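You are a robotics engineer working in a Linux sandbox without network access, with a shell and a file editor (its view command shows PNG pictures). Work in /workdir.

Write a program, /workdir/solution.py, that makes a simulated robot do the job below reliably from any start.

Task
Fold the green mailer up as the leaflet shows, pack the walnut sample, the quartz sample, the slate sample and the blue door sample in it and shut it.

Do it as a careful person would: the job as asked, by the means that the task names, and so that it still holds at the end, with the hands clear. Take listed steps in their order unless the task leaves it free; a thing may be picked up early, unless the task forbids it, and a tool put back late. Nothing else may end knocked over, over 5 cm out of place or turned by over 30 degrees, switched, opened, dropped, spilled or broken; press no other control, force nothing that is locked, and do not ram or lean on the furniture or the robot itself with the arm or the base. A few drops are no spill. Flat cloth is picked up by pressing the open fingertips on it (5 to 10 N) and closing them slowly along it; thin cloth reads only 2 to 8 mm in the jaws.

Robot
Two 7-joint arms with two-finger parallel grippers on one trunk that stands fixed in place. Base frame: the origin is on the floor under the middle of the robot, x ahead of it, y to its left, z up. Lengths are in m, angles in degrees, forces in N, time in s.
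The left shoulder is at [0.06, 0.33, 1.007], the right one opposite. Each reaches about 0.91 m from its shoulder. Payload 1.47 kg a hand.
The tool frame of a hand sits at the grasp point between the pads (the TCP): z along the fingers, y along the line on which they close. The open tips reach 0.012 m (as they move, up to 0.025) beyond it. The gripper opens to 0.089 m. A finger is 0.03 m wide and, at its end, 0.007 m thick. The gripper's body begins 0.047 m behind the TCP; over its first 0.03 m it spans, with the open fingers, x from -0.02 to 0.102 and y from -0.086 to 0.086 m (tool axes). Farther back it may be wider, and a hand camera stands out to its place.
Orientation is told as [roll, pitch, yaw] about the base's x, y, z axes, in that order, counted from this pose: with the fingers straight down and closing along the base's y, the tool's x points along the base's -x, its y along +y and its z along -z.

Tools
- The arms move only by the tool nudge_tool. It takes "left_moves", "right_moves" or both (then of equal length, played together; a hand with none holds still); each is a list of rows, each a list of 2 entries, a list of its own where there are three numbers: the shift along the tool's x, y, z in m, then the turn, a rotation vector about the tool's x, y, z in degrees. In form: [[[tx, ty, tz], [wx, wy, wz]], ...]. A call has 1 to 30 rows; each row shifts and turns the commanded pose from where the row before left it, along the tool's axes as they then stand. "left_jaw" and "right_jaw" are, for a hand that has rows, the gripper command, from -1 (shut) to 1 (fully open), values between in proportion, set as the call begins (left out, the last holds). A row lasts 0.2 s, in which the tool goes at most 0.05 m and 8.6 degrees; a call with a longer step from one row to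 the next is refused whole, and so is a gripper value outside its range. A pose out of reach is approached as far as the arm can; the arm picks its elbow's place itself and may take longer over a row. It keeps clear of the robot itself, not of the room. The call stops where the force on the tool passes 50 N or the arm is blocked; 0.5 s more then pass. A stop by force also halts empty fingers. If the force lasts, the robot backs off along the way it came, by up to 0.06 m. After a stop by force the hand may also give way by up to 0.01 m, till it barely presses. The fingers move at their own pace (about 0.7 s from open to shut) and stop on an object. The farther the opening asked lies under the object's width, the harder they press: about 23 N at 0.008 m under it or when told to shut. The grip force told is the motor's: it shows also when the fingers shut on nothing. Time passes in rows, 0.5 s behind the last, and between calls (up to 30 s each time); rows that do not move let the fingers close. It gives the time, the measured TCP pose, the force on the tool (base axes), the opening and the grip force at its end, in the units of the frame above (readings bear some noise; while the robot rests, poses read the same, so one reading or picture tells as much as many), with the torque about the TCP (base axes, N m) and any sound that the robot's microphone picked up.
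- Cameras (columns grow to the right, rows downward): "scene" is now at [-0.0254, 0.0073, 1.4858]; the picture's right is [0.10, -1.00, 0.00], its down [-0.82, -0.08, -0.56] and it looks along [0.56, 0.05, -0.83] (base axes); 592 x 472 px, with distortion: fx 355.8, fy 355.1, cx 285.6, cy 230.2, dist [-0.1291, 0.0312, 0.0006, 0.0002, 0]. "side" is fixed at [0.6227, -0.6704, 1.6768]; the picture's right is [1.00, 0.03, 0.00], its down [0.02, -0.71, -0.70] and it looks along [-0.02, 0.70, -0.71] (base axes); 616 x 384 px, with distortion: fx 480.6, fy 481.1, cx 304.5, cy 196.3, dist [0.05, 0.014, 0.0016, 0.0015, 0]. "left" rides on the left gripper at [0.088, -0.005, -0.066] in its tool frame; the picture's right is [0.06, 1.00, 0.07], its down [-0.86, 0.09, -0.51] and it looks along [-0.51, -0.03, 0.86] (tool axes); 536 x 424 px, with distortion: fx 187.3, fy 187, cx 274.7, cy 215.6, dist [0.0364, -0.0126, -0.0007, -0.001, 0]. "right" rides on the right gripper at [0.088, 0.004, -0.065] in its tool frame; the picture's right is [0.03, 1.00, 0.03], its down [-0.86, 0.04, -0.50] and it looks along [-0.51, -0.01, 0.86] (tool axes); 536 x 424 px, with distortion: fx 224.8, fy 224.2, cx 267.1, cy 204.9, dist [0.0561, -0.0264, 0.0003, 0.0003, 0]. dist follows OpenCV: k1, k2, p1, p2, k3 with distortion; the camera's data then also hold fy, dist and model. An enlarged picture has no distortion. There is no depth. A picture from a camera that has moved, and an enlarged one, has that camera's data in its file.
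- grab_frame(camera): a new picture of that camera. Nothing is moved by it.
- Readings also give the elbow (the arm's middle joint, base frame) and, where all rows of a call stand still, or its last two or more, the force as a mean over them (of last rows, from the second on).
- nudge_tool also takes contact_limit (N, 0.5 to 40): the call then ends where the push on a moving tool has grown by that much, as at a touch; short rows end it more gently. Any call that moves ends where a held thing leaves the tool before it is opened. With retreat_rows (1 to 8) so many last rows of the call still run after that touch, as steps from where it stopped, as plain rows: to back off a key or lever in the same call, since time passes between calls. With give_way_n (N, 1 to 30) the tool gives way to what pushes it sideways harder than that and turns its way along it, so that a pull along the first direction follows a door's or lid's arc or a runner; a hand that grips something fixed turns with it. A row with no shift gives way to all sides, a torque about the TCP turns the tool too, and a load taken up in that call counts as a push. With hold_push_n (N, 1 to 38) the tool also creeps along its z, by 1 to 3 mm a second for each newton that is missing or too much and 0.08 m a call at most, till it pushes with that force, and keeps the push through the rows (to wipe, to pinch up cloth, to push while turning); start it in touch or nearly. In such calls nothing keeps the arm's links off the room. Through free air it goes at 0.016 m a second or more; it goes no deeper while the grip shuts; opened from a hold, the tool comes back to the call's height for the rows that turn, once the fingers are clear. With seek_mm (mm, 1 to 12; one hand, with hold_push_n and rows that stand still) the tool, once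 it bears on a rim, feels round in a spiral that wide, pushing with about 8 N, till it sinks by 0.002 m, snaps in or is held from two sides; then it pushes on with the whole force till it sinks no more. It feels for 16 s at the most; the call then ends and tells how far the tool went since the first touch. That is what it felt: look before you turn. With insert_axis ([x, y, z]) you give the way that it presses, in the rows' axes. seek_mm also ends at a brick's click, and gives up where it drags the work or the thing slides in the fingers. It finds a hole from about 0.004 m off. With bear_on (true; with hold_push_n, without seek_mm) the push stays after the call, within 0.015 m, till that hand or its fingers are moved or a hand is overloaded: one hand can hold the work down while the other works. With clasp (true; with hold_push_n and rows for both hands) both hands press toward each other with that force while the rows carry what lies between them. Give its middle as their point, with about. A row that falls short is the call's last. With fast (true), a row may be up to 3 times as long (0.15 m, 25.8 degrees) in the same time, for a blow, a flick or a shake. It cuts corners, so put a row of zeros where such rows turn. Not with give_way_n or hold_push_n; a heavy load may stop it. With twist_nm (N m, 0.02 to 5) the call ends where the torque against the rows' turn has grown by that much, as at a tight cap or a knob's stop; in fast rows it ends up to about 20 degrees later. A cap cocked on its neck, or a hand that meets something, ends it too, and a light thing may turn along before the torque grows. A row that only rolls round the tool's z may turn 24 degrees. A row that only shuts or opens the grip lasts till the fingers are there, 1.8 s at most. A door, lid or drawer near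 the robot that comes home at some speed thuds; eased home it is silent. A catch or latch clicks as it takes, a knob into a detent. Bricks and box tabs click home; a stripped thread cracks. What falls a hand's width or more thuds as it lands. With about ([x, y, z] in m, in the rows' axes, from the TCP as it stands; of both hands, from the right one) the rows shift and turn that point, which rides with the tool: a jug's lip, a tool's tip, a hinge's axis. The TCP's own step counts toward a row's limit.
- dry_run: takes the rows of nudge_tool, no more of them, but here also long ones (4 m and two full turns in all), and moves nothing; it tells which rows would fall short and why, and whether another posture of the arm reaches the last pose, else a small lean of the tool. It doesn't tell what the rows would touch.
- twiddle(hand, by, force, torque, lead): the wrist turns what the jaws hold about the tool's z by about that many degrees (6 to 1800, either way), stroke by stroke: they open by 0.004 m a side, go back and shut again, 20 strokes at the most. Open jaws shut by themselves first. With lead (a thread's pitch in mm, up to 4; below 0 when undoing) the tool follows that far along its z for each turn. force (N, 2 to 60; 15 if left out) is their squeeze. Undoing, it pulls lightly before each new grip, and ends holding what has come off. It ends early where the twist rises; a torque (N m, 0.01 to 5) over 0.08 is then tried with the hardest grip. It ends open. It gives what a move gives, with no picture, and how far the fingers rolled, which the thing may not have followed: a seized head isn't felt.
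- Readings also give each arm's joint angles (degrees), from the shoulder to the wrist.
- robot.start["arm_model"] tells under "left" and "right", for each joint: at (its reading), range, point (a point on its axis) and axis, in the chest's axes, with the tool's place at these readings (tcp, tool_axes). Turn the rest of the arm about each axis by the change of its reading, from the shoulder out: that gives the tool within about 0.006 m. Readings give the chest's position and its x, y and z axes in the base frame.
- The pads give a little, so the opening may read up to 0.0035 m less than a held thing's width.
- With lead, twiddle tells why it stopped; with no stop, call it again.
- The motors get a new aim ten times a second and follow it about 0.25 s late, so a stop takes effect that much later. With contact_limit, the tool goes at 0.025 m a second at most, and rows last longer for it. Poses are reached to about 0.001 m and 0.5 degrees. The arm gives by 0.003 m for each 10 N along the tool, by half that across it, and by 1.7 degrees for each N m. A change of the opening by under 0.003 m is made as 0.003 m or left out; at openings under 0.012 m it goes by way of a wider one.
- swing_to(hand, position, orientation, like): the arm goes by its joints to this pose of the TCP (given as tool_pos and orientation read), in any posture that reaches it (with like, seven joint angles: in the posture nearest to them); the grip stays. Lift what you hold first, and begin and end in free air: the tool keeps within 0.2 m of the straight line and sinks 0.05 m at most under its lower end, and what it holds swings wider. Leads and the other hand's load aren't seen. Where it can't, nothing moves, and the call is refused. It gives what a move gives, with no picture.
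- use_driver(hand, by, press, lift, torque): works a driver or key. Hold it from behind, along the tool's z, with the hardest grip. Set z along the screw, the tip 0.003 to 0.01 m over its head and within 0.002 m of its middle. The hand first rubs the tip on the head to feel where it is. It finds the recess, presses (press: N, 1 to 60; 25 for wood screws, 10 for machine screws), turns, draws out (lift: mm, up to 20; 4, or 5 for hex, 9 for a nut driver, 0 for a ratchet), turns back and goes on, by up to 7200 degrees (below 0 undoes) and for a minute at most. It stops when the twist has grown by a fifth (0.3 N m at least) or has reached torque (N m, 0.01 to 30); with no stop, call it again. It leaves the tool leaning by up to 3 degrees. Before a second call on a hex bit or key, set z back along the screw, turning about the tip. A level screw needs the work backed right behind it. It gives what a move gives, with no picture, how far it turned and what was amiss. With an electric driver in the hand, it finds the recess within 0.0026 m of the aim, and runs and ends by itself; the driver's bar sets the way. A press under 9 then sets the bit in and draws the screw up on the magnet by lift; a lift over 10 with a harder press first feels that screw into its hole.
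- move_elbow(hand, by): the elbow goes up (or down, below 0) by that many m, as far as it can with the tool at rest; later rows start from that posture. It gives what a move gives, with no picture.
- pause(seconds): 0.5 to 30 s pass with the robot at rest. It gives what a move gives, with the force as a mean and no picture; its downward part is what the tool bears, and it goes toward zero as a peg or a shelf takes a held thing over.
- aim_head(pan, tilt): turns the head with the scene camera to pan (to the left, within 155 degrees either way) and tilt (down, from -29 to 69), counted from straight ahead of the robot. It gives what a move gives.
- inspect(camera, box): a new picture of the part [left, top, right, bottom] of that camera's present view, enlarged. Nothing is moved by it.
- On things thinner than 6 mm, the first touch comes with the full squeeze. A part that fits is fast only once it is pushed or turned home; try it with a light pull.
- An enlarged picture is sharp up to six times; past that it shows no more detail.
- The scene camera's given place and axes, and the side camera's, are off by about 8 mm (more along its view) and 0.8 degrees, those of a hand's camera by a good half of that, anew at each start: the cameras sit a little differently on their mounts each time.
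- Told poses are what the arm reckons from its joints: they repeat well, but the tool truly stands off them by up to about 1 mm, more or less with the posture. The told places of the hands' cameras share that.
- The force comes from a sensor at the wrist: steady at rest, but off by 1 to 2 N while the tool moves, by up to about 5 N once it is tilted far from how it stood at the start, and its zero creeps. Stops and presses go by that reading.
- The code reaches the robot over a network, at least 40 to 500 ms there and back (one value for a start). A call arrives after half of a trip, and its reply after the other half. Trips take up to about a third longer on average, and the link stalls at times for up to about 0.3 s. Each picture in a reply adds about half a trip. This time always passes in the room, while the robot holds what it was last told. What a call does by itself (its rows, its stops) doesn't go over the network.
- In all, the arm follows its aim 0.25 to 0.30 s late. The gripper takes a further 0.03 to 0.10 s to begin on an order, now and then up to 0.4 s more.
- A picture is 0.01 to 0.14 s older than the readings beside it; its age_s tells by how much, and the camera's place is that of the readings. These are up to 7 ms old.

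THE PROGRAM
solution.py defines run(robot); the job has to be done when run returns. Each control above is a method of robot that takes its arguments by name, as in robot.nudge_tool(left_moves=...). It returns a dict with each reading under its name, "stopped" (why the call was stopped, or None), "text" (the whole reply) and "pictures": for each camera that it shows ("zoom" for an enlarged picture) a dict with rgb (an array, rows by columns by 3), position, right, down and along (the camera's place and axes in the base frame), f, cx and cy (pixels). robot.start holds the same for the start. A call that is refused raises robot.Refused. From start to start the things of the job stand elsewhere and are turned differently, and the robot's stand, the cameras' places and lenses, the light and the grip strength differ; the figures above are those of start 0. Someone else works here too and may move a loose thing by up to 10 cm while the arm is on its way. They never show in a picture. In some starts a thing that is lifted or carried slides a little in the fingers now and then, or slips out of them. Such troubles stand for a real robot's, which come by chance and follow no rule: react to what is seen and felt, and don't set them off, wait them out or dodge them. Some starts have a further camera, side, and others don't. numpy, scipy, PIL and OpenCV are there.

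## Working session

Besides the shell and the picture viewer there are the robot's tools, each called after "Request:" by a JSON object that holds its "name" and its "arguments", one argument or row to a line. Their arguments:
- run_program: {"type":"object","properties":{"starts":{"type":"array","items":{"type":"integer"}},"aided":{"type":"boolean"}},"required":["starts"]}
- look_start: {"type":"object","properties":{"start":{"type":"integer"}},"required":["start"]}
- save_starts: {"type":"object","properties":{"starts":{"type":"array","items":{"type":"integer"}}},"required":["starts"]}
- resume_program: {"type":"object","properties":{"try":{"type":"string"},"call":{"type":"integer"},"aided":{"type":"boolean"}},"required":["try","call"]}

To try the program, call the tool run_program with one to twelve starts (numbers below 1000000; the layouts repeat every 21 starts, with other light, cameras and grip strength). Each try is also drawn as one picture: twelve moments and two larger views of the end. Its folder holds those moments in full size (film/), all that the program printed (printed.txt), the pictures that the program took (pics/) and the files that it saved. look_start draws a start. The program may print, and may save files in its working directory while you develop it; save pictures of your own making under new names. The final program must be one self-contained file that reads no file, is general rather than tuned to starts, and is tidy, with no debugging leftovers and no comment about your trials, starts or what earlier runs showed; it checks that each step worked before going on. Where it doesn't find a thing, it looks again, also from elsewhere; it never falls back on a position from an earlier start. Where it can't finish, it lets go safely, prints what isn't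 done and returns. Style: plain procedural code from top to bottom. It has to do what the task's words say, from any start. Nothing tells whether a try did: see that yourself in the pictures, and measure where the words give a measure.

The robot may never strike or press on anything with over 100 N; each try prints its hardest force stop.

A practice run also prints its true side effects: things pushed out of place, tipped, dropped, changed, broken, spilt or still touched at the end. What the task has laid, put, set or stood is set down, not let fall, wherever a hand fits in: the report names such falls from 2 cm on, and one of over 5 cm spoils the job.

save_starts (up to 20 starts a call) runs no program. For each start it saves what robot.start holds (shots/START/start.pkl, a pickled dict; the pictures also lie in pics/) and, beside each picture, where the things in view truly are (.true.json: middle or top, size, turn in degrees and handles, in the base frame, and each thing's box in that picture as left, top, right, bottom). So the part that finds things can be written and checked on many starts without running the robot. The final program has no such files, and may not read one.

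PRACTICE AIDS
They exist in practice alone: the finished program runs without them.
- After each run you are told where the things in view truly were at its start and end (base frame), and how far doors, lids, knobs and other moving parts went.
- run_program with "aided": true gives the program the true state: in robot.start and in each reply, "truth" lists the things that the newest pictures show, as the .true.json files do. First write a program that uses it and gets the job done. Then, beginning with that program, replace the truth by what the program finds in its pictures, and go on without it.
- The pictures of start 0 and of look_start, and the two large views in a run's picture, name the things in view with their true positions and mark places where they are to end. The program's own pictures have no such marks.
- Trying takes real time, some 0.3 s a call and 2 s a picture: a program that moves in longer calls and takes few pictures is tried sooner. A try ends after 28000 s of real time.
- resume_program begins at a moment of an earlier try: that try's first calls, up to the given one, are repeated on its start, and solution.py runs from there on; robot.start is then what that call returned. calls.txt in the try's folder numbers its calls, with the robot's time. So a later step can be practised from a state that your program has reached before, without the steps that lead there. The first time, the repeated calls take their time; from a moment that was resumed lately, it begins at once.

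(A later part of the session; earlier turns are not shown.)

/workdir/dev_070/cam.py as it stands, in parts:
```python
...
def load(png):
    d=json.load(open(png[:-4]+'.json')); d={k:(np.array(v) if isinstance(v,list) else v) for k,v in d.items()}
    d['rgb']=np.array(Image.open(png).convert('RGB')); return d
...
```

Request:
{"name": "run_program", "arguments": {
  "starts": [405,406,500,501,502,503,504,505,506,507,508,509],
  "aided": true
}}

```text
start 405: the program ran to its end; ended at 1158 s after 488 calls; force stops 0; side effects: none; picture: runs/082_start405/film.png
truly, at the start (base frame, m): green mailer middle [0.619, 0.135, 0.749], turned 63.0 degrees; walnut sample middle [0.56, -0.145, 0.755], turned -46.0 degrees; green mailer inside top [0.616, 0.137, 0.75], turned 63.0 degrees; quartz sample middle [0.676, 0.413, 0.755], turned -103.0 degrees; slate sample middle [0.717, -0.145, 0.755], turned 170.0 degrees; blue door sample middle [0.531, 0.485, 0.755], turned 95.0 degrees; green mailer right lid wing middle [0.526, 0.304, 0.749], turned to 0.0 degrees (shut 90.0, open 0.0); green mailer tuck flap middle [0.41, 0.241, 0.749], turned to -0.0 degrees (shut 90.0, open 0.0); green mailer right back ear middle [0.602, 0.275, 0.749], turned to 0.0 degrees (shut 90.0, open 0.0); green mailer lid middle [0.477, 0.207, 0.749], turned to -0.0 degrees (shut 90.0, open 0.0); green mailer back wall middle [0.547, 0.171, 0.749], turned to -0.0 degrees (shut 90.0, open 0.0); green mailer right wall top middle [0.692, 0.277, 0.749], turned to -0.0 degrees (shut 90.0, open 0.0); green mailer right inner wall middle [0.706, 0.305, 0.749], turned to -0.0 degrees (shut 90.0, open 0.0); green mailer right outer wall middle [0.677, 0.248, 0.749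], turned to -0.0 degrees (shut 90.0, open 0.0); green mailer left lid wing middle [0.428, 0.111, 0.749], turned to 0.0 degrees (shut 90.0, open 0.0)
truly, at the end (base frame, m): green mailer middle [0.576, 0.032, 0.749], turned -91.0 degrees; walnut sample middle [0.601, -0.006, 0.758], turned 90.0 degrees; green mailer inside top [0.58, 0.032, 0.75], turned -91.0 degrees; quartz sample middle [0.602, 0.067, 0.758], turned 89.0 degrees; slate sample middle [0.555, -0.003, 0.758], turned -90.0 degrees; blue door sample middle [0.554, 0.067, 0.758], turned -91.0 degrees
truly, parts that move: green mailer right lid wing turns from 90 (shut) to 0 (open) degrees: 0 at the start, 0 to 153 on the way, 89.8 at the end; green mailer tuck flap turns from 90 (shut) to 0 (open) degrees: -0 at the start, -1.9 to 117.1 on the way, 88 at the end; green mailer right back ear turns from 90 (shut) to 0 (open) degrees: 0 at the start, -23.5 to 141.6 on the way, 89.5 at the end; green mailer lid turns from 90 (shut) to 0 (open) degrees: -0 at the start, -7.1 to 91.5 on the way, 91.5 at the end; green mailer back wall turns from 90 (shut) to 0 (open) degrees: -0 at the start, -0.2 to 146.5 on the way, 90.9 at the end; green mailer right wall top turns from 90 (shut) to 0 (open) degrees: -0 at the start, -0 to 98.1 on the way, 94 at the end; green mailer right inner wall turns from 90 (shut) to 0 (open) degrees: -0 at the start, -0 to 109.2 on the way, 85.3 at the end; green mailer right outer wall turns from 90 (shut) to 0 (open) degrees: -0 at the start, -0.1 to 90.5 on the way, 89.5 at the end
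The mailer is folded, packed and shut.

start 406: the program ran to its end; ended at 1031 s after 463 calls; force stops 0; side effects: none; picture: runs/082_start406/film.png
truly, at the start (base frame, m): green mailer middle [0.547, -0.014, 0.746], turned -110.0 degrees; walnut sample middle [0.731, 0.196, 0.752], turned -104.0 degrees; green mailer inside top [0.551, -0.015, 0.747], turned -110.0 degrees; quartz sample middle [0.574, -0.445, 0.752], turned 146.0 degrees; slate sample middle [0.601, 0.264, 0.752], turned 131.0 degrees; blue door sample middle [0.703, -0.287, 0.752], turned 167.0 degrees; green mailer left front ear middle [0.513, 0.124, 0.746], turned to -0.0 degrees (shut 90.0, open 0.0); green mailer front wall middle [0.472, 0.014, 0.746], turned to 0.0 degrees (shut 90.0, open 0.0); green mailer left outer wall middle [0.591, 0.106, 0.746], turned to -0.0 degrees (shut 90.0, open 0.0); green mailer left wall top middle [0.602, 0.137, 0.746], turned to -0.0 degrees (shut 90.0, open 0.0); green mailer left inner wall middle [0.613, 0.166, 0.746], turned to -0.0 degrees (shut 90.0, open 0.0); green mailer right inner wall middle [0.482, -0.193, 0.746], turned to 0.0 degrees (shut 90.0, open 0.0); green mailer right wall top middle [0.492, -0.164, 0.746], turned to -0.0 degrees (shut 90.0, open 0.0); green mailer right front ear middle [0.433, -0.097, 0.746], turned to -0.0 degrees (shut 90.0, open 0.0); green mailer right outer wall middle [0.503, -0.133, 0.746], turned to -0.0 degrees (shut 90.0, open 0.0); green mailer left back ear middle [0.662, 0.07, 0.746], turned to 0.0 degrees (shut 90.0, open 0.0)
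truly, at the end (base frame, m): green mailer middle [0.577, -0.017, 0.746], turned -90.0 degrees; walnut sample middle [0.557, -0.055, 0.755], turned 90.0 degrees; green mailer inside top [0.581, -0.017, 0.747], turned -90.0 degrees; quartz sample middle [0.556, 0.017, 0.755], turned -90.0 degrees; slate sample middle [0.603, 0.016, 0.755], turned -91.0 degrees; blue door sample middle [0.601, -0.056, 0.755], turned -90.0 degrees
truly, parts that move: green mailer left front ear turns from 90 (shut) to 0 (open) degrees: -0 at the start, -23.1 to 146.4 on the way, 89.4 at the end; green mailer front wall turns from 90 (shut) to 0 (open) degrees: 0 at the start, -2.8 to 144.8 on the way, 89.4 at the end; green mailer left outer wall turns from 90 (shut) to 0 (open) degrees: -0 at the start, -0 to 90.5 on the way, 89.5 at the end; green mailer left wall top turns from 90 (shut) to 0 (open) degrees: -0 at the start, -0 to 99.6 on the way, 94 at the end; green mailer left inner wall turns from 90 (shut) to 0 (open) degrees: -0 at the start, -0 to 108.8 on the way, 85.3 at the end; green mailer right inner wall turns from 90 (shut) to 0 (open) degrees: 0 at the start, 0 to 108.9 on the way, 85.3 at the end; green mailer right wall top turns from 90 (shut) to 0 (open) degrees: -0 at the start, -0 to 97.1 on the way, 93.9 at the end; green mailer right front ear turns from 90 (shut) to 0 (open) degrees: -0 at the start, -23.1 to 145.9 on the way, 89.4 at the end
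The mailer is folded, packed and shut.

start 500: the program ran to its end; ended at 1122 s after 536 calls; force stops 0; side effects: none; picture: runs/082_start500/film.png
truly, at the start (base frame, m): green mailer middle [0.604, 0.049, 0.743], turned 84.0 degrees; walnut sample middle [0.578, 0.403, 0.749], turned -56.0 degrees; green mailer inside top [0.6, 0.05, 0.744], turned 84.0 degrees; quartz sample middle [0.544, -0.271, 0.749], turned -67.0 degrees; slate sample middle [0.493, 0.362, 0.749], turned 98.0 degrees; blue door sample middle [0.745, -0.175, 0.749], turned 25.0 degrees; green mailer left lid wing middle [0.434, -0.042, 0.743], turned to 0.0 degrees (shut 90.0, open 0.0); green mailer right lid wing middle [0.456, 0.173, 0.743], turned to 0.0 degrees (shut 90.0, open 0.0); green mailer left back ear middle [0.513, -0.06, 0.743], turned to 0.0 degrees (shut 90.0, open 0.0); green mailer right back ear middle [0.537, 0.174, 0.743], turned to 0.0 degrees (shut 90.0, open 0.0); green mailer tuck flap middle [0.37, 0.073, 0.743], turned to -0.0 degrees (shut 90.0, open 0.0); green mailer lid middle [0.445, 0.065, 0.743], turned to -0.0 degrees (shut 90.0, open 0.0); green mailer back wall middle [0.523, 0.057, 0.743], turned to -0.0 degrees (shut 90.0, open 0.0); green mailer left wall top middle [0.588, -0.11, 0.743], turned to -0.0 degrees (shut 90.0, open 0.0); green mailer left inner wall middle [0.584, -0.141, 0.743], turned to -0.0 degrees (shut 90.0, open 0.0); green mailer left outer wall middle [0.591, -0.078, 0.743], turned to -0.0 degrees (shut 90.0, open 0.0)
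truly, at the end (base frame, m): green mailer middle [0.533, 0.002, 0.743], turned -90.0 degrees; walnut sample middle [0.511, -0.033, 0.752], turned 90.0 degrees; green mailer inside top [0.537, 0.002, 0.744], turned -90.0 degrees; quartz sample middle [0.56, -0.035, 0.752], turned 91.0 degrees; slate sample middle [0.512, 0.039, 0.752], turned -90.0 degrees; blue door sample middle [0.559, 0.038, 0.752], turned 90.0 degrees
truly, parts that move: green mailer left lid wing turns from 90 (shut) to 0 (open) degrees: 0 at the start, 0 to 151.4 on the way, 89 at the end; green mailer right lid wing turns from 90 (shut) to 0 (open) degrees: 0 at the start, 0 to 146.3 on the way, 88.9 at the end; green mailer left back ear turns from 90 (shut) to 0 (open) degrees: 0 at the start, -24.2 to 143.4 on the way, 89.5 at the end; green mailer right back ear turns from 90 (shut) to 0 (open) degrees: 0 at the start, -24.2 to 141.7 on the way, 89.4 at the end; green mailer tuck flap turns from 90 (shut) to 0 (open) degrees: -0 at the start, -2.1 to 116.9 on the way, 88 at the end; green mailer lid turns from 90 (shut) to 0 (open) degrees: -0 at the start, -7.3 to 91.5 on the way, 91.5 at the end; green mailer back wall turns from 90 (shut) to 0 (open) degrees: -0 at the start, -0.1 to 146.8 on the way, 90.9 at the end; green mailer left wall top turns from 90 (shut) to 0 (open) degrees: -0 at the start, -0 to 98.6 on the way, 94 at the end
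The mailer is folded, packed and shut.

start 501: the program ran to its end; ended at 1063 s after 485 calls; force stops 0; side effects: none; picture: runs/082_start501/film.png
truly, at the start (base frame, m): green mailer middle [0.494, 0.154, 0.748], turned 154.0 degrees; walnut sample middle [0.803, -0.185, 0.754], turned -122.0 degrees; green mailer inside top [0.492, 0.15, 0.749], turned 154.0 degrees; quartz sample middle [0.549, -0.275, 0.754], turned -91.0 degrees; slate sample middle [0.398, 0.38, 0.754], turned -65.0 degrees; blue door sample middle [0.59, 0.38, 0.754], turned 71.0 degrees; green mailer right front ear middle [0.422, 0.276, 0.748], turned to -0.0 degrees (shut 90.0, open 0.0); green mailer front wall middle [0.528, 0.226, 0.748], turned to 0.0 degrees (shut 90.0, open 0.0); green mailer right outer wall middle [0.379, 0.209, 0.748], turned to -0.0 degrees (shut 90.0, open 0.0); green mailer right wall top middle [0.35, 0.223, 0.748], turned to -0.0 degrees (shut 90.0, open 0.0); green mailer right inner wall middle [0.321, 0.236, 0.748], turned to -0.0 degrees (shut 90.0, open 0.0); green mailer right back ear middle [0.354, 0.133, 0.748], turned to 0.0 degrees (shut 90.0, open 0.0); green mailer tuck flap middle [0.393, -0.058, 0.748], turned to -0.0 degrees (shut 90.0, open 0.0); green mailer back wall middle [0.459, 0.081, 0.748], turned to -0.0 degrees (shut 90.0, open 0.0); green mailer left front ear middle [0.634, 0.175, 0.748], turned to -0.0 degrees (shut 90.0, open 0.0); green mailer left lid wing middle [0.523, -0.037, 0.748], turned to 0.0 degrees (shut 90.0, open 0.0)
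truly, at the end (base frame, m): green mailer middle [0.531, -0.001, 0.748], turned -89.0 degrees; walnut sample middle [0.556, 0.035, 0.757], turned -89.0 degrees; green mailer inside top [0.535, -0.001, 0.749], turned -89.0 degrees; quartz sample middle [0.56, -0.035, 0.757], turned 92.0 degrees; slate sample middle [0.509, 0.034, 0.757], turned 93.0 degrees; blue door sample middle [0.511, -0.036, 0.757], turned -89.0 degrees
truly, parts that move: green mailer right front ear turns from 90 (shut) to 0 (open) degrees: -0 at the start, -27.9 to 145 on the way, 89.4 at the end; green mailer front wall turns from 90 (shut) to 0 (open) degrees: 0 at the start, -2.4 to 147 on the way, 89.6 at the end; green mailer right outer wall turns from 90 (shut) to 0 (open) degrees: -0 at the start, -0 to 91.3 on the way, 89.5 at the end; green mailer right wall top turns from 90 (shut) to 0 (open) degrees: -0 at the start, -0 to 94 on the way, 93.9 at the end; green mailer right inner wall turns from 90 (shut) to 0 (open) degrees: -0 at the start, -0 to 109.1 on the way, 85.4 at the end; green mailer right back ear turns from 90 (shut) to 0 (open) degrees: 0 at the start, -22.8 to 142.1 on the way, 89.4 at the end; green mailer tuck flap turns from 90 (shut) to 0 (open) degrees: -0 at the start, -1.1 to 117.7 on the way, 88 at the end; green mailer back wall turns from 90 (shut) to 0 (open) degrees: -0 at the start, -0 to 146.3 on the way, 90.9 at the end
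The mailer is folded, packed and shut.

start 502: the program ran to its end; ended at 1037 s after 455 calls; force stops 0; side effects: none; picture: runs/082_start502/film.png
truly, at the start (base frame, m): green mailer middle [0.544, 0.133, 0.741], turned -41.0 degrees; walnut sample middle [0.639, -0.129, 0.748], turned -127.0 degrees; green mailer inside top [0.547, 0.136, 0.743], turned -41.0 degrees; quartz sample middle [0.507, 0.412, 0.748], turned -92.0 degrees; slate sample middle [0.733, -0.107, 0.748], turned 105.0 degrees; blue door sample middle [0.387, 0.386, 0.748], turned 135.0 degrees; green mailer left wall top middle [0.424, 0.238, 0.741], turned to -0.0 degrees (shut 90.0, open 0.0); green mailer left back ear middle [0.509, 0.27, 0.741], turned to 0.0 degrees (shut 90.0, open 0.0); green mailer left inner wall middle [0.401, 0.259, 0.741], turned to -0.0 degrees (shut 90.0, open 0.0); green mailer left outer wall middle [0.449, 0.217, 0.741], turned to -0.0 degrees (shut 90.0, open 0.0); green mailer left lid wing middle [0.569, 0.324, 0.741], turned to 0.0 degrees (shut 90.0, open 0.0); green mailer left front ear middle [0.404, 0.151, 0.741], turned to -0.0 degrees (shut 90.0, open 0.0); green mailer back wall middle [0.598, 0.193, 0.741], turned to -0.0 degrees (shut 90.0, open 0.0); green mailer lid middle [0.65, 0.252, 0.741], turned to -0.0 degrees (shut 90.0, open 0.0); green mailer front wall middle [0.491, 0.073, 0.741], turned to 0.0 degrees (shut 90.0, open 0.0); green mailer tuck flap middle [0.7, 0.309, 0.741], turned to -0.0 degrees (shut 90.0, open 0.0)
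truly, at the end (base frame, m): green mailer middle [0.532, 0.031, 0.741], turned -90.0 degrees; walnut sample middle [0.557, -0.006, 0.751], turned 91.0 degrees; green mailer inside top [0.536, 0.031, 0.743], turned -90.0 degrees; quartz sample middle [0.511, 0.067, 0.751], turned 90.0 degrees; slate sample middle [0.556, 0.067, 0.751], turned -90.0 degrees; blue door sample middle [0.512, -0.005, 0.751], turned -90.0 degrees
truly, parts that move: green mailer left wall top turns from 90 (shut) to 0 (open) degrees: -0 at the start, -0 to 99.9 on the way, 94 at the end; green mailer left back ear turns from 90 (shut) to 0 (open) degrees: 0 at the start, -24.8 to 141.9 on the way, 89.4 at the end; green mailer left inner wall turns from 90 (shut) to 0 (open) degrees: -0 at the start, -0 to 108.8 on the way, 85.3 at the end; green mailer left outer wall turns from 90 (shut) to 0 (open) degrees: -0 at the start, -0 to 90.5 on the way, 89.5 at the end; green mailer left lid wing turns from 90 (shut) to 0 (open) degrees: 0 at the start, 0 to 153.2 on the way, 90 at the end; green mailer left front ear turns from 90 (shut) to 0 (open) degrees: -0 at the start, -27.9 to 145.9 on the way, 89.4 at the end; green mailer back wall turns from 90 (shut) to 0 (open) degrees: -0 at the start, -0.1 to 147 on the way, 90.9 at the end; green mailer lid turns from 90 (shut) to 0 (open) degrees: -0 at the start, -6.8 to 91.5 on the way, 91.5 at the end
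The mailer is folded, packed and shut.

start 503: the program ran to its end; ended at 1064 s after 458 calls; force stops 0; side effects: none; picture: runs/082_start503/film.png
truly, at the start (base frame, m): green mailer middle [0.689, -0.317, 0.732], turned 61.0 degrees; walnut sample middle [0.409, -0.373, 0.739], turned -82.0 degrees; green mailer inside top [0.685, -0.315, 0.734], turned 61.0 degrees; quartz sample middle [0.651, -0.002, 0.739], turned -163.0 degrees; slate sample middle [0.552, -0.581, 0.739], turned 47.0 degrees; blue door sample middle [0.512, 0.059, 0.739], turned -53.0 degrees; green mailer left lid wing middle [0.497, -0.334, 0.732], turned to 0.0 degrees (shut 90.0, open 0.0); green mailer left back ear middle [0.563, -0.381, 0.732], turned to 0.0 degrees (shut 90.0, open 0.0); green mailer left inner wall middle [0.596, -0.484, 0.732], turned to -0.0 degrees (shut 90.0, open 0.0); green mailer right lid wing middle [0.601, -0.145, 0.732], turned to 0.0 degrees (shut 90.0, open 0.0); green mailer tuck flap middle [0.483, -0.203, 0.732], turned to -0.0 degrees (shut 90.0, open 0.0); green mailer left wall top middle [0.611, -0.457, 0.732], turned to -0.0 degrees (shut 90.0, open 0.0); green mailer left outer wall middle [0.627, -0.428, 0.732], turned to -0.0 degrees (shut 90.0, open 0.0); green mailer lid middle [0.549, -0.24, 0.732], turned to -0.0 degrees (shut 90.0, open 0.0); green mailer right back ear middle [0.676, -0.176, 0.732], turned to 0.0 degrees (shut 90.0, open 0.0); green mailer left front ear middle [0.701, -0.458, 0.732], turned to -0.0 degrees (shut 90.0, open 0.0)
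truly, at the end (base frame, m): green mailer middle [0.58, -0.05, 0.732], turned -91.0 degrees; walnut sample middle [0.608, -0.015, 0.742], turned 88.0 degrees; green mailer inside top [0.584, -0.05, 0.734], turned -91.0 degrees; quartz sample middle [0.558, -0.085, 0.742], turned 89.0 degrees; slate sample middle [0.559, -0.015, 0.742], turned -91.0 degrees; blue door sample middle [0.605, -0.086, 0.742], turned 89.0 degrees
truly, parts that move: green mailer left lid wing turns from 90 (shut) to 0 (open) degrees: 0 at the start, 0 to 151.9 on the way, 89.5 at the end; green mailer left back ear turns from 90 (shut) to 0 (open) degrees: 0 at the start, -21.9 to 140.8 on the way, 89.5 at the end; green mailer left inner wall turns from 90 (shut) to 0 (open) degrees: -0 at the start, -0 to 108.8 on the way, 85.3 at the end; green mailer right lid wing turns from 90 (shut) to 0 (open) degrees: 0 at the start, 0 to 149.9 on the way, 88.9 at the end; green mailer tuck flap turns from 90 (shut) to 0 (open) degrees: -0 at the start, -1.8 to 116.9 on the way, 88 at the end; green mailer left wall top turns from 90 (shut) to 0 (open) degrees: -0 at the start, -0 to 99.7 on the way, 94 at the end; green mailer left outer wall turns from 90 (shut) to 0 (open) degrees: -0 at the start, -0 to 90.5 on the way, 89.5 at the end; green mailer lid turns from 90 (shut) to 0 (open) degrees: -0 at the start, -7.3 to 91.5 on the way, 91.5 at the end
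The mailer is folded, packed and shut.

start 504: the program ran to its end; ended at 1071 s after 489 calls; force stops 0; side effects: none; picture: runs/082_start504/film.png
truly, at the start (base frame, m): green mailer middle [0.51, 0.157, 0.735], turned -84.0 degrees; walnut sample middle [0.625, 0.413, 0.742], turned -129.0 degrees; green mailer inside top [0.514, 0.157, 0.737], turned -84.0 degrees; quartz sample middle [0.732, -0.159, 0.742], turned -62.0 degrees; slate sample middle [0.794, -0.055, 0.742], turned 124.0 degrees; blue door sample middle [0.599, 0.499, 0.742], turned 50.0 degrees; green mailer left inner wall middle [0.491, 0.347, 0.735], turned to 0.0 degrees (shut 90.0, open 0.0); green mailer left wall top middle [0.494, 0.316, 0.735], turned to -0.0 degrees (shut 90.0, open 0.0); green mailer left outer wall middle [0.498, 0.283, 0.735], turned to -0.0 degrees (shut 90.0, open 0.0); green mailer left back ear middle [0.577, 0.281, 0.735], turned to 0.0 degrees (shut 90.0, open 0.0); green mailer left front ear middle [0.42, 0.266, 0.735], turned to -0.0 degrees (shut 90.0, open 0.0); green mailer left lid wing middle [0.658, 0.28, 0.735], turned to 0.0 degrees (shut 90.0, open 0.0); green mailer back wall middle [0.59, 0.165, 0.735], turned to -0.0 degrees (shut 90.0, open 0.0); green mailer front wall middle [0.43, 0.149, 0.735], turned to -0.0 degrees (shut 90.0, open 0.0); green mailer lid middle [0.669, 0.172, 0.735], turned to -0.0 degrees (shut 90.0, open 0.0); green mailer tuck flap middle [0.744, 0.18, 0.735], turned to -0.0 degrees (shut 90.0, open 0.0)
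truly, at the end (base frame, m): green mailer middle [0.578, 0.031, 0.735], turned -90.0 degrees; walnut sample middle [0.604, -0.004, 0.745], turned 90.0 degrees; green mailer inside top [0.582, 0.031, 0.737], turned -90.0 degrees; quartz sample middle [0.558, -0.004, 0.745], turned 90.0 degrees; slate sample middle [0.603, 0.066, 0.745], turned -90.0 degrees; blue door sample middle [0.558, 0.065, 0.745], turned -91.0 degrees
truly, parts that move: green mailer left inner wall turns from 90 (shut) to 0 (open) degrees: 0 at the start, 0 to 108.9 on the way, 85.3 at the end; green mailer left wall top turns from 90 (shut) to 0 (open) degrees: -0 at the start, -0 to 99.7 on the way, 94 at the end; green mailer left outer wall turns from 90 (shut) to 0 (open) degrees: -0 at the start, -0 to 90.5 on the way, 89.5 at the end; green mailer left back ear turns from 90 (shut) to 0 (open) degrees: 0 at the start, -22.2 to 143.3 on the way, 89.5 at the end; green mailer left front ear turns from 90 (shut) to 0 (open) degrees: -0 at the start, -26.9 to 147 on the way, 89.4 at the end; green mailer left lid wing turns from 90 (shut) to 0 (open) degrees: 0 at the start, 0 to 153.2 on the way, 89.9 at the end; green mailer back wall turns from 90 (shut) to 0 (open) degrees: -0 at the start, -0.1 to 146 on the way, 91 at the end; green mailer front wall turns from 90 (shut) to 0 (open) degrees: -0 at the start, -2.5 to 146.1 on the way, 89.4 at the end
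The mailer is folded, packed and shut.

start 505: the program ran to its end; ended at 1122 s after 495 calls; force stops 0; side effects: none; picture: runs/082_start505/film.png
truly, at the start (base frame, m): green mailer middle [0.645, 0.284, 0.733], turned 23.0 degrees; walnut sample middle [0.662, -0.016, 0.739], turned -150.0 degrees; green mailer inside top [0.644, 0.288, 0.734], turned 23.0 degrees; quartz sample middle [0.433, 0.505, 0.739], turned 84.0 degrees; slate sample middle [0.681, 0.618, 0.739], turned 174.0 degrees; blue door sample middle [0.773, -0.107, 0.739], turned 28.0 degrees; green mailer left lid wing middle [0.483, 0.389, 0.733], turned to 0.0 degrees (shut 90.0, open 0.0); green mailer left front ear middle [0.568, 0.166, 0.733], turned to -0.0 degrees (shut 90.0, open 0.0); green mailer left inner wall middle [0.469, 0.209, 0.733], turned to -0.0 degrees (shut 90.0, open 0.0); green mailer left back ear middle [0.506, 0.311, 0.733], turned to 0.0 degrees (shut 90.0, open 0.0); green mailer left wall top middle [0.498, 0.222, 0.733], turned to -0.0 degrees (shut 90.0, open 0.0); green mailer left outer wall middle [0.528, 0.234, 0.733], turned to -0.0 degrees (shut 90.0, open 0.0); green mailer lid middle [0.583, 0.431, 0.733], turned to -0.0 degrees (shut 90.0, open 0.0); green mailer tuck flap middle [0.553, 0.5, 0.733], turned to -0.0 degrees (shut 90.0, open 0.0); green mailer back wall middle [0.614, 0.359, 0.733], turned to -0.0 degrees (shut 90.0, open 0.0); green mailer front wall middle [0.677, 0.211, 0.733], turned to 0.0 degrees (shut 90.0, open 0.0)
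truly, at the end (base frame, m): green mailer middle [0.581, 0.045, 0.733], turned -89.0 degrees; walnut sample middle [0.605, 0.081, 0.742], turned -88.0 degrees; green mailer inside top [0.585, 0.045, 0.734], turned -89.0 degrees; quartz sample middle [0.561, 0.008, 0.742], turned -89.0 degrees; slate sample middle [0.559, 0.079, 0.742], turned -89.0 degrees; blue door sample middle [0.609, 0.002, 0.742], turned 92.0 degrees
truly, parts that move: green mailer left lid wing turns from 90 (shut) to 0 (open) degrees: 0 at the start, 0 to 157.3 on the way, 92.8 at the end; green mailer left front ear turns from 90 (shut) to 0 (open) degrees: -0 at the start, -27.7 to 149.1 on the way, 89.4 at the end; green mailer left inner wall turns from 90 (shut) to 0 (open) degrees: -0 at the start, -0 to 108.3 on the way, 85.3 at the end; green mailer left back ear turns from 90 (shut) to 0 (open) degrees: 0 at the start, -24 to 142.9 on the way, 89.4 at the end; green mailer left wall top turns from 90 (shut) to 0 (open) degrees: -0 at the start, -0 to 99.4 on the way, 94 at the end; green mailer left outer wall turns from 90 (shut) to 0 (open) degrees: -0 at the start, -0 to 90.4 on the way, 89.5 at the end; green mailer lid turns from 90 (shut) to 0 (open) degrees: -0 at the start, -6.7 to 91.5 on the way, 91.5 at the end; green mailer tuck flap turns from 90 (shut) to 0 (open) degrees: -0 at the start, -1.1 to 117.1 on the way, 88 at the end
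The mailer is folded, packed and shut.

start 506: the program ran to its end; ended at 1006 s after 438 calls; force stops 0; side effects: none; picture: runs/082_start506/film.png
truly, at the start (base frame, m): green mailer middle [0.56, -0.015, 0.751], turned -8.0 degrees; walnut sample middle [0.838, -0.192, 0.757], turned 51.0 degrees; green mailer inside top [0.56, -0.011, 0.752], turned -8.0 degrees; quartz sample middle [0.595, 0.378, 0.757], turned 135.0 degrees; slate sample middle [0.56, -0.297, 0.757], turned 52.0 degrees; blue door sample middle [0.524, 0.455, 0.757], turned 29.0 degrees; green mailer left front ear middle [0.432, -0.077, 0.751], turned to -0.0 degrees (shut 90.0, open 0.0); green mailer left lid wing middle [0.475, 0.158, 0.751], turned to 0.0 degrees (shut 90.0, open 0.0); green mailer front wall middle [0.548, -0.094, 0.751], turned to 0.0 degrees (shut 90.0, open 0.0); green mailer left back ear middle [0.455, 0.08, 0.751], turned to 0.0 degrees (shut 90.0, open 0.0); green mailer left outer wall middle [0.433, 0.003, 0.751], turned to -0.0 degrees (shut 90.0, open 0.0); green mailer left wall top middle [0.401, 0.008, 0.751], turned to -0.0 degrees (shut 90.0, open 0.0); green mailer left inner wall middle [0.37, 0.012, 0.751], turned to -0.0 degrees (shut 90.0, open 0.0); green mailer tuck flap middle [0.593, 0.217, 0.751], turned to -0.0 degrees (shut 90.0, open 0.0); green mailer lid middle [0.582, 0.143, 0.751], turned to -0.0 degrees (shut 90.0, open 0.0); green mailer back wall middle [0.571, 0.065, 0.751], turned to -0.0 degrees (shut 90.0, open 0.0)
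truly, at the end (base frame, m): green mailer middle [0.521, 0.018, 0.751], turned -91.0 degrees; walnut sample middle [0.501, -0.017, 0.76], turned -90.0 degrees; green mailer inside top [0.525, 0.018, 0.752], turned -91.0 degrees; quartz sample middle [0.546, 0.054, 0.76], turned -91.0 degrees; slate sample middle [0.549, -0.019, 0.76], turned -90.0 degrees; blue door sample middle [0.499, 0.054, 0.76], turned -90.0 degrees
truly, parts that move: green mailer left front ear turns from 90 (shut) to 0 (open) degrees: -0 at the start, -31.6 to 145.9 on the way, 89.4 at the end; green mailer left lid wing turns from 90 (shut) to 0 (open) degrees: 0 at the start, 0 to 154.2 on the way, 90.8 at the end; green mailer front wall turns from 90 (shut) to 0 (open) degrees: 0 at the start, -2.5 to 147.9 on the way, 89.5 at the end; green mailer left back ear turns from 90 (shut) to 0 (open) degrees: 0 at the start, -24.8 to 145 on the way, 89.5 at the end; green mailer left outer wall turns from 90 (shut) to 0 (open) degrees: -0 at the start, -0 to 90.5 on the way, 89.5 at the end; green mailer left wall top turns from 90 (shut) to 0 (open) degrees: -0 at the start, -0 to 99.9 on the way, 94.1 at the end; green mailer left inner wall turns from 90 (shut) to 0 (open) degrees: -0 at the start, -0 to 108.5 on the way, 85.2 at the end; green mailer tuck flap turns from 90 (shut) to 0 (open) degrees: -0 at the start, -2 to 116.9 on the way, 88 at the end
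The mailer is folded, packed and shut.

start 507: the program ran to its end; ended at 1133 s after 428 calls; force stops 0; side effects: none; picture: runs/082_start507/film.png
truly, at the start (base frame, m): green mailer middle [0.6, -0.101, 0.745], turned -63.0 degrees; walnut sample middle [0.882, 0.095, 0.751], turned 22.0 degrees; green mailer inside top [0.604, -0.1, 0.746], turned -63.0 degrees; quartz sample middle [0.753, 0.177, 0.751], turned -92.0 degrees; slate sample middle [0.443, -0.364, 0.751], turned -12.0 degrees; blue door sample middle [0.452, -0.493, 0.751], turned 38.0 degrees; green mailer left inner wall middle [0.514, 0.069, 0.745], turned to -0.0 degrees (shut 90.0, open 0.0); green mailer left wall top middle [0.528, 0.041, 0.745], turned to -0.0 degrees (shut 90.0, open 0.0); green mailer left outer wall middle [0.543, 0.012, 0.745], turned to -0.0 degrees (shut 90.0, open 0.0); green mailer left front ear middle [0.477, -0.033, 0.745], turned to -0.0 degrees (shut 90.0, open 0.0); green mailer left back ear middle [0.618, 0.039, 0.745], turned to 0.0 degrees (shut 90.0, open 0.0); green mailer right front ear middle [0.583, -0.242, 0.745], turned to -0.0 degrees (shut 90.0, open 0.0); green mailer front wall middle [0.529, -0.138, 0.745], turned to 0.0 degrees (shut 90.0, open 0.0); green mailer left lid wing middle [0.694, 0.067, 0.745], turned to 0.0 degrees (shut 90.0, open 0.0); green mailer right wall top middle [0.673, -0.244, 0.745], turned to -0.0 degrees (shut 90.0, open 0.0); green mailer right outer wall middle [0.658, -0.215, 0.745], turned to -0.0 degrees (shut 90.0, open 0.0)
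truly, at the end (base frame, m): green mailer middle [0.579, -0.041, 0.745], turned -89.0 degrees; walnut sample middle [0.558, -0.078, 0.754], turned -89.0 degrees; green mailer inside top [0.583, -0.041, 0.746], turned -89.0 degrees; quartz sample middle [0.605, -0.075, 0.754], turned -89.0 degrees; slate sample middle [0.605, -0.004, 0.754], turned 91.0 degrees; blue door sample middle [0.559, -0.005, 0.754], turned -89.0 degrees
truly, parts that move: green mailer left inner wall turns from 90 (shut) to 0 (open) degrees: -0 at the start, -0 to 108.7 on the way, 85.2 at the end; green mailer left wall top turns from 90 (shut) to 0 (open) degrees: -0 at the start, -0 to 99.4 on the way, 94.1 at the end; green mailer left outer wall turns from 90 (shut) to 0 (open) degrees: -0 at the start, -0 to 90.5 on the way, 89.5 at the end; green mailer left front ear turns from 90 (shut) to 0 (open) degrees: -0 at the start, -24.1 to 143.6 on the way, 89.4 at the end; green mailer left back ear turns from 90 (shut) to 0 (open) degrees: 0 at the start, -22.3 to 142 on the way, 89.5 at the end; green mailer right front ear turns from 90 (shut) to 0 (open) degrees: -0 at the start, -24.1 to 146.8 on the way, 89.4 at the end; green mailer front wall turns from 90 (shut) to 0 (open) degrees: 0 at the start, -2.5 to 145.1 on the way, 89.3 at the end; green mailer left lid wing turns from 90 (shut) to 0 (open) degrees: 0 at the start, 0 to 150.7 on the way, 88.9 at the end
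The mailer is folded, packed and shut.

start 508: the program ran to its end; ended at 1015 s after 472 calls; force stops 0; side effects: none; picture: runs/082_start508/film.png
truly, at the start (base frame, m): green mailer middle [0.574, -0.293, 0.748], turned -85.0 degrees; walnut sample middle [0.714, -0.015, 0.754], turned -108.0 degrees; green mailer inside top [0.578, -0.293, 0.749], turned -85.0 degrees; quartz sample middle [0.609, -0.618, 0.754], turned 40.0 degrees; slate sample middle [0.538, 0.105, 0.754], turned 134.0 degrees; blue door sample middle [0.439, -0.491, 0.754], turned -40.0 degrees; green mailer left inner wall middle [0.556, -0.103, 0.748], turned to -0.0 degrees (shut 90.0, open 0.0); green mailer left wall top middle [0.559, -0.134, 0.748], turned to -0.0 degrees (shut 90.0, open 0.0); green mailer left front ear middle [0.485, -0.184, 0.748], turned to -0.0 degrees (shut 90.0, open 0.0); green mailer left outer wall middle [0.562, -0.167, 0.748], turned to -0.0 degrees (shut 90.0, open 0.0); green mailer right front ear middle [0.507, -0.418, 0.748], turned to -0.0 degrees (shut 90.0, open 0.0); green mailer left back ear middle [0.642, -0.169, 0.748], turned to 0.0 degrees (shut 90.0, open 0.0); green mailer front wall middle [0.495, -0.301, 0.748], turned to 0.0 degrees (shut 90.0, open 0.0); green mailer right outer wall middle [0.586, -0.42, 0.748], turned to -0.0 degrees (shut 90.0, open 0.0); green mailer right wall top middle [0.59, -0.453, 0.748], turned to -0.0 degrees (shut 90.0, open 0.0); green mailer right inner wall middle [0.593, -0.484, 0.748], turned to -0.0 degrees (shut 90.0, open 0.0)
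truly, at the end (base frame, m): green mailer middle [0.577, -0.051, 0.748], turned -89.0 degrees; walnut sample middle [0.557, -0.088, 0.757], turned 91.0 degrees; green mailer inside top [0.581, -0.05, 0.749], turned -89.0 degrees; quartz sample middle [0.557, -0.017, 0.757], turned -90.0 degrees; slate sample middle [0.603, -0.087, 0.757], turned -89.0 degrees; blue door sample middle [0.601, -0.017, 0.757], turned 91.0 degrees
truly, parts that move: green mailer left inner wall turns from 90 (shut) to 0 (open) degrees: -0 at the start, -0 to 108.7 on the way, 85.3 at the end; green mailer left wall top turns from 90 (shut) to 0 (open) degrees: -0 at the start, -0 to 99.1 on the way, 93.9 at the end; green mailer left front ear turns from 90 (shut) to 0 (open) degrees: -0 at the start, -27.3 to 148.5 on the way, 89.4 at the end; green mailer left outer wall turns from 90 (shut) to 0 (open) degrees: -0 at the start, -0 to 90.5 on the way, 89.5 at the end; green mailer right front ear turns from 90 (shut) to 0 (open) degrees: -0 at the start, -27.3 to 144.3 on the way, 89.4 at the end; green mailer left back ear turns from 90 (shut) to 0 (open) degrees: 0 at the start, -23.9 to 142.5 on the way, 89.5 at the end; green mailer front wall turns from 90 (shut) to 0 (open) degrees: 0 at the start, -2.4 to 146.2 on the way, 89.3 at the end; green mailer right outer wall turns from 90 (shut) to 0 (open) degrees: -0 at the start, -0 to 91.1 on the way, 89.5 at the end
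The mailer is folded, packed and shut.

start 509: the program ran to its end; ended at 970 s after 446 calls; force stops 1, the hardest at 50 N; side effects: none; picture: runs/082_start509/film.png
truly, at the start (base frame, m): green mailer middle [0.598, 0.201, 0.749], turned -143.0 degrees; walnut sample middle [0.385, 0.305, 0.755], turned 106.0 degrees; green mailer inside top [0.6, 0.198, 0.75], turned -143.0 degrees; quartz sample middle [0.757, -0.251, 0.755], turned 136.0 degrees; slate sample middle [0.612, 0.496, 0.755], turned 42.0 degrees; blue door sample middle [0.562, -0.102, 0.755], turned 151.0 degrees; green mailer right inner wall middle [0.446, 0.084, 0.749], turned to -0.0 degrees (shut 90.0, open 0.0); green mailer right wall top middle [0.471, 0.104, 0.749], turned to -0.0 degrees (shut 90.0, open 0.0); green mailer right back ear middle [0.553, 0.067, 0.749], turned to 0.0 degrees (shut 90.0, open 0.0); green mailer right outer wall middle [0.497, 0.123, 0.749], turned to -0.0 degrees (shut 90.0, open 0.0); green mailer left front ear middle [0.643, 0.335, 0.749], turned to -0.0 degrees (shut 90.0, open 0.0); green mailer front wall middle [0.549, 0.265, 0.749], turned to 0.0 degrees (shut 90.0, open 0.0); green mailer right lid wing middle [0.609, 0.008, 0.749], turned to 0.0 degrees (shut 90.0, open 0.0); green mailer right front ear middle [0.457, 0.192, 0.749], turned to -0.0 degrees (shut 90.0, open 0.0); green mailer left outer wall middle [0.699, 0.278, 0.749], turned to -0.0 degrees (shut 90.0, open 0.0); green mailer left wall top middle [0.725, 0.298, 0.749], turned to -0.0 degrees (shut 90.0, open 0.0)
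truly, at the end (base frame, m): green mailer middle [0.523, 0.005, 0.749], turned -90.0 degrees; walnut sample middle [0.55, 0.041, 0.758], turned -90.0 degrees; green mailer inside top [0.527, 0.005, 0.75], turned -90.0 degrees; quartz sample middle [0.502, -0.031, 0.758], turned -90.0 degrees; slate sample middle [0.501, 0.041, 0.758], turned -90.0 degrees; blue door sample middle [0.549, -0.033, 0.758], turned -90.0 degrees
truly, parts that move: green mailer right inner wall turns from 90 (shut) to 0 (open) degrees: -0 at the start, -0 to 109.2 on the way, 85.3 at the end; green mailer right wall top turns from 90 (shut) to 0 (open) degrees: -0 at the start, -0 to 97.2 on the way, 94 at the end; green mailer right back ear turns from 90 (shut) to 0 (open) degrees: 0 at the start, -23.4 to 143.6 on the way, 89.5 at the end; green mailer right outer wall turns from 90 (shut) to 0 (open) degrees: -0 at the start, -0 to 90.5 on the way, 89.5 at the end; green mailer left front ear turns from 90 (shut) to 0 (open) degrees: -0 at the start, -27.9 to 145.2 on the way, 89.4 at the end; green mailer front wall turns from 90 (shut) to 0 (open) degrees: 0 at the start, -2.7 to 147 on the way, 89.3 at the end; green mailer right lid wing turns from 90 (shut) to 0 (open) degrees: 0 at the start, 0 to 151.5 on the way, 89.4 at the end; green mailer right front ear turns from 90 (shut) to 0 (open) degrees: -0 at the start, -27.9 to 145.7 on the way, 89.4 at the end
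The mailer is folded, packed and shut.
```

```bash
cd /workdir; ./sm 082 | grep -v "held thing left" | cut -c1-220
```

```text
##### 082_start405
park park rbwall@148 ffwall@166 fbwall@182 flears@208 frears@235 lrside@253 click llside@280 click psamp@304 ftuck@412 flwing@428 frwing@440 slid@452 
   DONE 1158.2
##### 082_start406
park park park park rbwall@121 ffwall@139 fbwall@155 untangle flears@182 frears@209 lrside@227 click llside@254 click psamp@278 ftuck@387 flwing@403 frwing@415 slid@427 
   DONE 1030.9
##### 082_start500
park park 
 park park park 
 park rbwall@204 ffwall@222 fbwall@238 untangle flears@265 frears@283 lrside@301 click llside@328 click psamp@352 ftuck@460 flwing@476 frwing@488 slid@500 
   DONE 1122.4
##### 082_start501
park park 
 park rbwall@154 ffwall@172 fbwall@188 flears@214 frears@232 lrside@250 click llside@277 click psamp@301 ftuck@409 flwing@425 frwing@437 slid@449 
   DONE 1063.0
##### 082_start502
park park park rbwall@122 ffwall@140 fbwall@156 flears@182 frears@200 lrside@218 click llside@245 click psamp@269 ftuck@379 flwing@395 frwing@407 slid@419 
   DONE 1036.5
##### 082_start503
park park rbwall@115 ffwall@133 fbwall@149 untangle flears@176 frears@203 lrside@221 click llside@248 click psamp@272 ftuck@382 flwing@398 frwing@410 slid@422 
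   DONE 1063.8
##### 082_start504
park park park rbwall@135 ffwall@153 fbwall@169 flears@195 frears@222 lrside@240 click llside@267 click psamp@291 ftuck@413 flwing@429 frwing@441 slid@453 
   DONE 1071.1
##### 082_start505
park park rbwall@106 ffwall@124 fbwall@140 flears@166 frears@193 lrside@211 click llside@238 click psamp@262 
   [313 swing_to] REFUSED it found no way there; nothing moved
   [315 swing_to] REFUSED it found no way there; nothing moved
   HINDERED <run_path>.Hindered: the arm finds no way
 psamp@320 ftuck@419 flwing@435 frwing@447 slid@459 
   DONE 1122.4
##### 082_start506
park park rbwall@88 ffwall@106 fbwall@122 flears@148 frears@166 untangle lrside@185 click llside@212 click psamp@236 park ftuck@362 flwing@378 frwing@390 slid@402 
   DONE 1005.6
##### 082_start507
park park rbwall@87 ffwall@105 fbwall@121 flears@147 frears@174 lrside@192 click llside@219 click psamp@243 ftuck@352 flwing@368 frwing@380 slid@392 
   DONE 1133.1
##### 082_start508
park park 
 park 
 park rbwall@128 ffwall@146 fbwall@162 untangle flears@189 untangle frears@217 lrside@235 click llside@262 click psamp@286 ftuck@396 flwing@412 frwing@424 slid@436 
   DONE 1015.4
##### 082_start509
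park rbwall@88 ffwall@106 fbwall@122 flears@148 frears@166 lrside@184 click llside@211 click psamp@235 
   [345 nudge_tool] stopped in row 12 (left hand): the force on the tool passed its limit at 50 N (the readings are from after the stop)
 ftuck@370 flwing@386 frwing@398 slid@410 
   DONE 970.0
```

```bash
cd /workdir; sed -n '/== pack/,/== fold the tuck/p' runs/082_start509/log.txt | sed 's/np.float64//g' | cut -c1-230 | tail -32; echo; sed -n '/== pack/,/== fold the tuck/p' runs/082_start505/log.txt | sed 's/np.float64//g' | cut -c1-200 | sed -n 9,24p; sed -n 305,321p runs/082_start505/calls.txt | tr '\n' ';'
```

```text
#290 sample scene 0.78 612,494 42.0 s 0,2 0
#291 sample scene 0.82 517,329 -78.0 w 1,0 -1
#292 sample scene 0.68 755,-249 -45.0 q 2,-2 1
#295 sample left 0.77 519,330 -78.0 w -1,-1 -1
#300 locate 0.96 521,3,747 -90.1 |0.1,-0.6,0.2,-0.1
#302 down l -35.3,27.1,10.3 e 0.0,0.0,0.0 F -0.6,0.2,1.7 w60.0 |0.1,-0.6,0.2,-0.1
#307 locate 0.96 521,5,747 -90.3 |-0.4,-0.7,0.2,0.3
inside [((0.9), '-35,27,3', 16), ((0.89), '38,26,3', 16), ((0.75), '31,23,19', 16), ((0.69), '-39,24,19', 16), ((0.32), '-36,11,3', 40), ((0.28), '28,30,3', 40)] 2
#313 sample scene 0.78 612,494 42.0 s 0,2 0
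#314 sample scene 0.68 755,-249 -45.0 q 2,-2 1
#317 sample right 0.82 758,-252 -45.0 q -1,1 1
#322 locate 0.96 521,5,747 -90.2 |0.5,-0.2,0.2,-0.1
#324 down r 35.1,-20.4,5.8 e 0.0,0.0,0.0 F 0.3,-0.7,0.1 w60.4 |0.5,-0.2,0.2,-0.1
#329 locate 0.96 521,5,747 -90.3 |-0.5,-0.7,0.2,0.3
inside [((0.94), '34,-20,3', 16), ((0.91), '39,26,3', 16), ((0.87), '-35,27,3', 16), ((0.75), '-28,25,19', 16), ((0.67), '38,-20,19', 16), ((0.62), '43,24,19', 16)] 3
#335 sample scene 0.79 612,494 42.0 s 0,2 0
#338 sample left 0.82 612,497 42.0 s -0,-1 0
#343 locate 0.96 521,5,747 -90.2 |0.3,-0.4,0.2,0.1
   [345 nudge_tool] stopped in row 12 (left hand): the force on the tool passed its limit at 50 N (the readings are from after the stop); the commanded pose is now the measured one
#345 down l -34.1,-21.6,8.0 e 0.0,0.0,0.0 F -0.3,0.3,0.3 w60.0 |0.3,-0.4,0.2,0.1
#350 locate 0.96 521,5,747 -90.3 |0.0,-0.7,0.2,0.3
inside [((0.93), '37,-20,3', 16), ((0.91), '-34,-21,3', 16), ((0.91), '-35,27,3', 16), ((0.89), '39,26,3', 16), ((0.78), '29,-20,19', 16), ((0.77), '31,23,19', 16)] 4
#356 sample scene 0.24 576,-607 -78.0 b -29,573 -12
#357 sample scene 0.31 450,-614 -30.0 q 51,582 -60
#358 sample scene 0.26 823,-561 -6.0 b -276,527 -84
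#361 sample scene 0.23 844,-582 -84.0 b -297,548 -6
#362 sample scene 0.24 642,-591 9.0 b -95,557 81
#363 sample scene 0.21 642,-588 18.0 b -95,554 72
#366 sample scene 0.23 618,-641 87.0 b -71,607 3
#367 sample scene 0.26 761,-572 9.0 b -214,538 81
#368 sample scene 0.27 820,-570 -6.0 b -273,536 -84
== fold the tuck 370 816.9

#284 locate 0.96 581,43,732 -89.4 |-1.9,-0.0,-0.0,-0.6
inside [((0.85), '33,27,3', 16), ((0.66), '37,23,19', 16), ((0.23), '38,18,3', 40), ((0.0), '-26,28,3', 16), ((0.0), '-13,-18,3', 16), ((0.0), '57,-16,3', 16)] 1
#290 sample scene 0.80 676,-342 30.0 w 0,-1 0
#291 sample scene 0.83 677,616 -6.0 s 4,2 0
#292 sample scene 0.74 432,502 84.0 q 1,3 0
#295 sample right 0.67 676,-345 30.0 w 0,2 0
#301 locate 0.96 582,44,732 -89.5 |-0.7,-0.9,-0.0,-0.2
#303 down r -34.6,29.3,50.9 e 0.0,0.0,0.0 F 0.9,0.2,0.5 w60.1 |-176.8,23.8,-0.0,-10.4
#310 locate 0.08 587,32,732 -92.2 |-189.5,9.2,-0.0,-7.8
#312 locate 0.92 603,220,732 -99.6 |-1.3,0.3,-0.0,-0.4
   [313 swing_to] REFUSED it found no way there; nothing moved
   [315 swing_to] REFUSED it found no way there; nothing moved
HINDERED <run_path>.Hindered: the arm finds no way
#320 locate 0.93 603,220,732 -99.7 |-1.3,0.2,-0.0,-0.4
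== pack the samples 320 723.4
#323 pinch r 30.7,-52.7,34.9 e 0.7,-1.3,-0.1 F 0.9,0.2,0.1 w2.7 |-1.6,-1.7,-0.0,0.2
305 707.2 s nudge_tool;306 708.3 s nudge_tool;307 709.5 s nudge_tool;308 710.8 s nudge_tool;309 715.0 s swing_to;310 715.1 s inspect;311 715.5 s grab_frame;312 715.9 s inspect;313 718.0 s nudge_tool;314 719.2 s nudge_tool;315 720.6 s nudge_tool;316 722.1 s nudge_tool;317 723.4 s swing_to;318 723.5 s inspect;319 729.5 s nudge_tool;320 731.5 s nudge_tool;321 733.4 s nudge_tool;
```

```bash
cd /workdir; sed -n 292,304p runs/082_start505/calls.txt | tr '\n' ';'; ls runs/082_start505/*.pkl | grep -E "030[0-9]|031[0-9]"; cd /tmp; python3 - <<'E'
import pickle,cv2,numpy as np
ims=[cv2.resize(pickle.load(open(f'/workdir/runs/082_start505/{n}_locate.pkl','rb'))['pics'][0]['rgb'],(592,472)) for n in ('0301','0312')]
cv2.imwrite('/tmp/m.png',np.hstack(ims)[...,::-1])
d=pickle.load(open(f'/workdir/runs/082_start505/0301_locate.pkl','rb')); print(d['G']['aim']['right'], d['G']['folds']); print({k:v for k,v in d['truth'].items() if 'walnut' in k})
E
```

```text
292 674.7 s inspect;293 678.9 s swing_to;294 680.7 s nudge_tool;295 680.8 s inspect;296 683.9 s nudge_tool;297 685.5 s nudge_tool;298 686.8 s nudge_tool;299 693.7 s nudge_tool;300 695.5 s nudge_tool;301 695.6 s inspect;302 700.1 s nudge_tool;303 701.2 s nudge_tool;304 706.1 s nudge_tool;runs/082_start505/0301_locate.pkl
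runs/082_start505/0310_locate.pkl
runs/082_start505/0312_locate.pkl
(array([ 585.53920844, -282.12152563,  762.83818572]), array([[-9.20114289e-01,  2.53003294e-01,  2.98963255e-01],
       [ 2.40620432e-01,  9.67465417e-01, -7.81823176e-02],
       [-3.09016994e-01,  1.04230214e-16, -9.51056516e-01]])) {'back': 89, 'lid': np.float64(1.5749652892014476), 'front': 89, 'left back ear': 89.5, 'left front ear': 89.5, 'right back ear': 89.5, 'right front ear': 89.5, 'right top': 94, 'right outer': 89.5, 'right inner': 85.4, 'left top': 94, 'left outer': 89.5, 'left inner': 85.4}
{'walnut sample': {'name': 'walnut sample', 'centre': [0.585, -0.282, 0.751], 'size': [0.06, 0.04, 0.016], 'yaw': 75.0, 'tilt': 19, 'foot_top_z': [0.737, 0.766]}}
```

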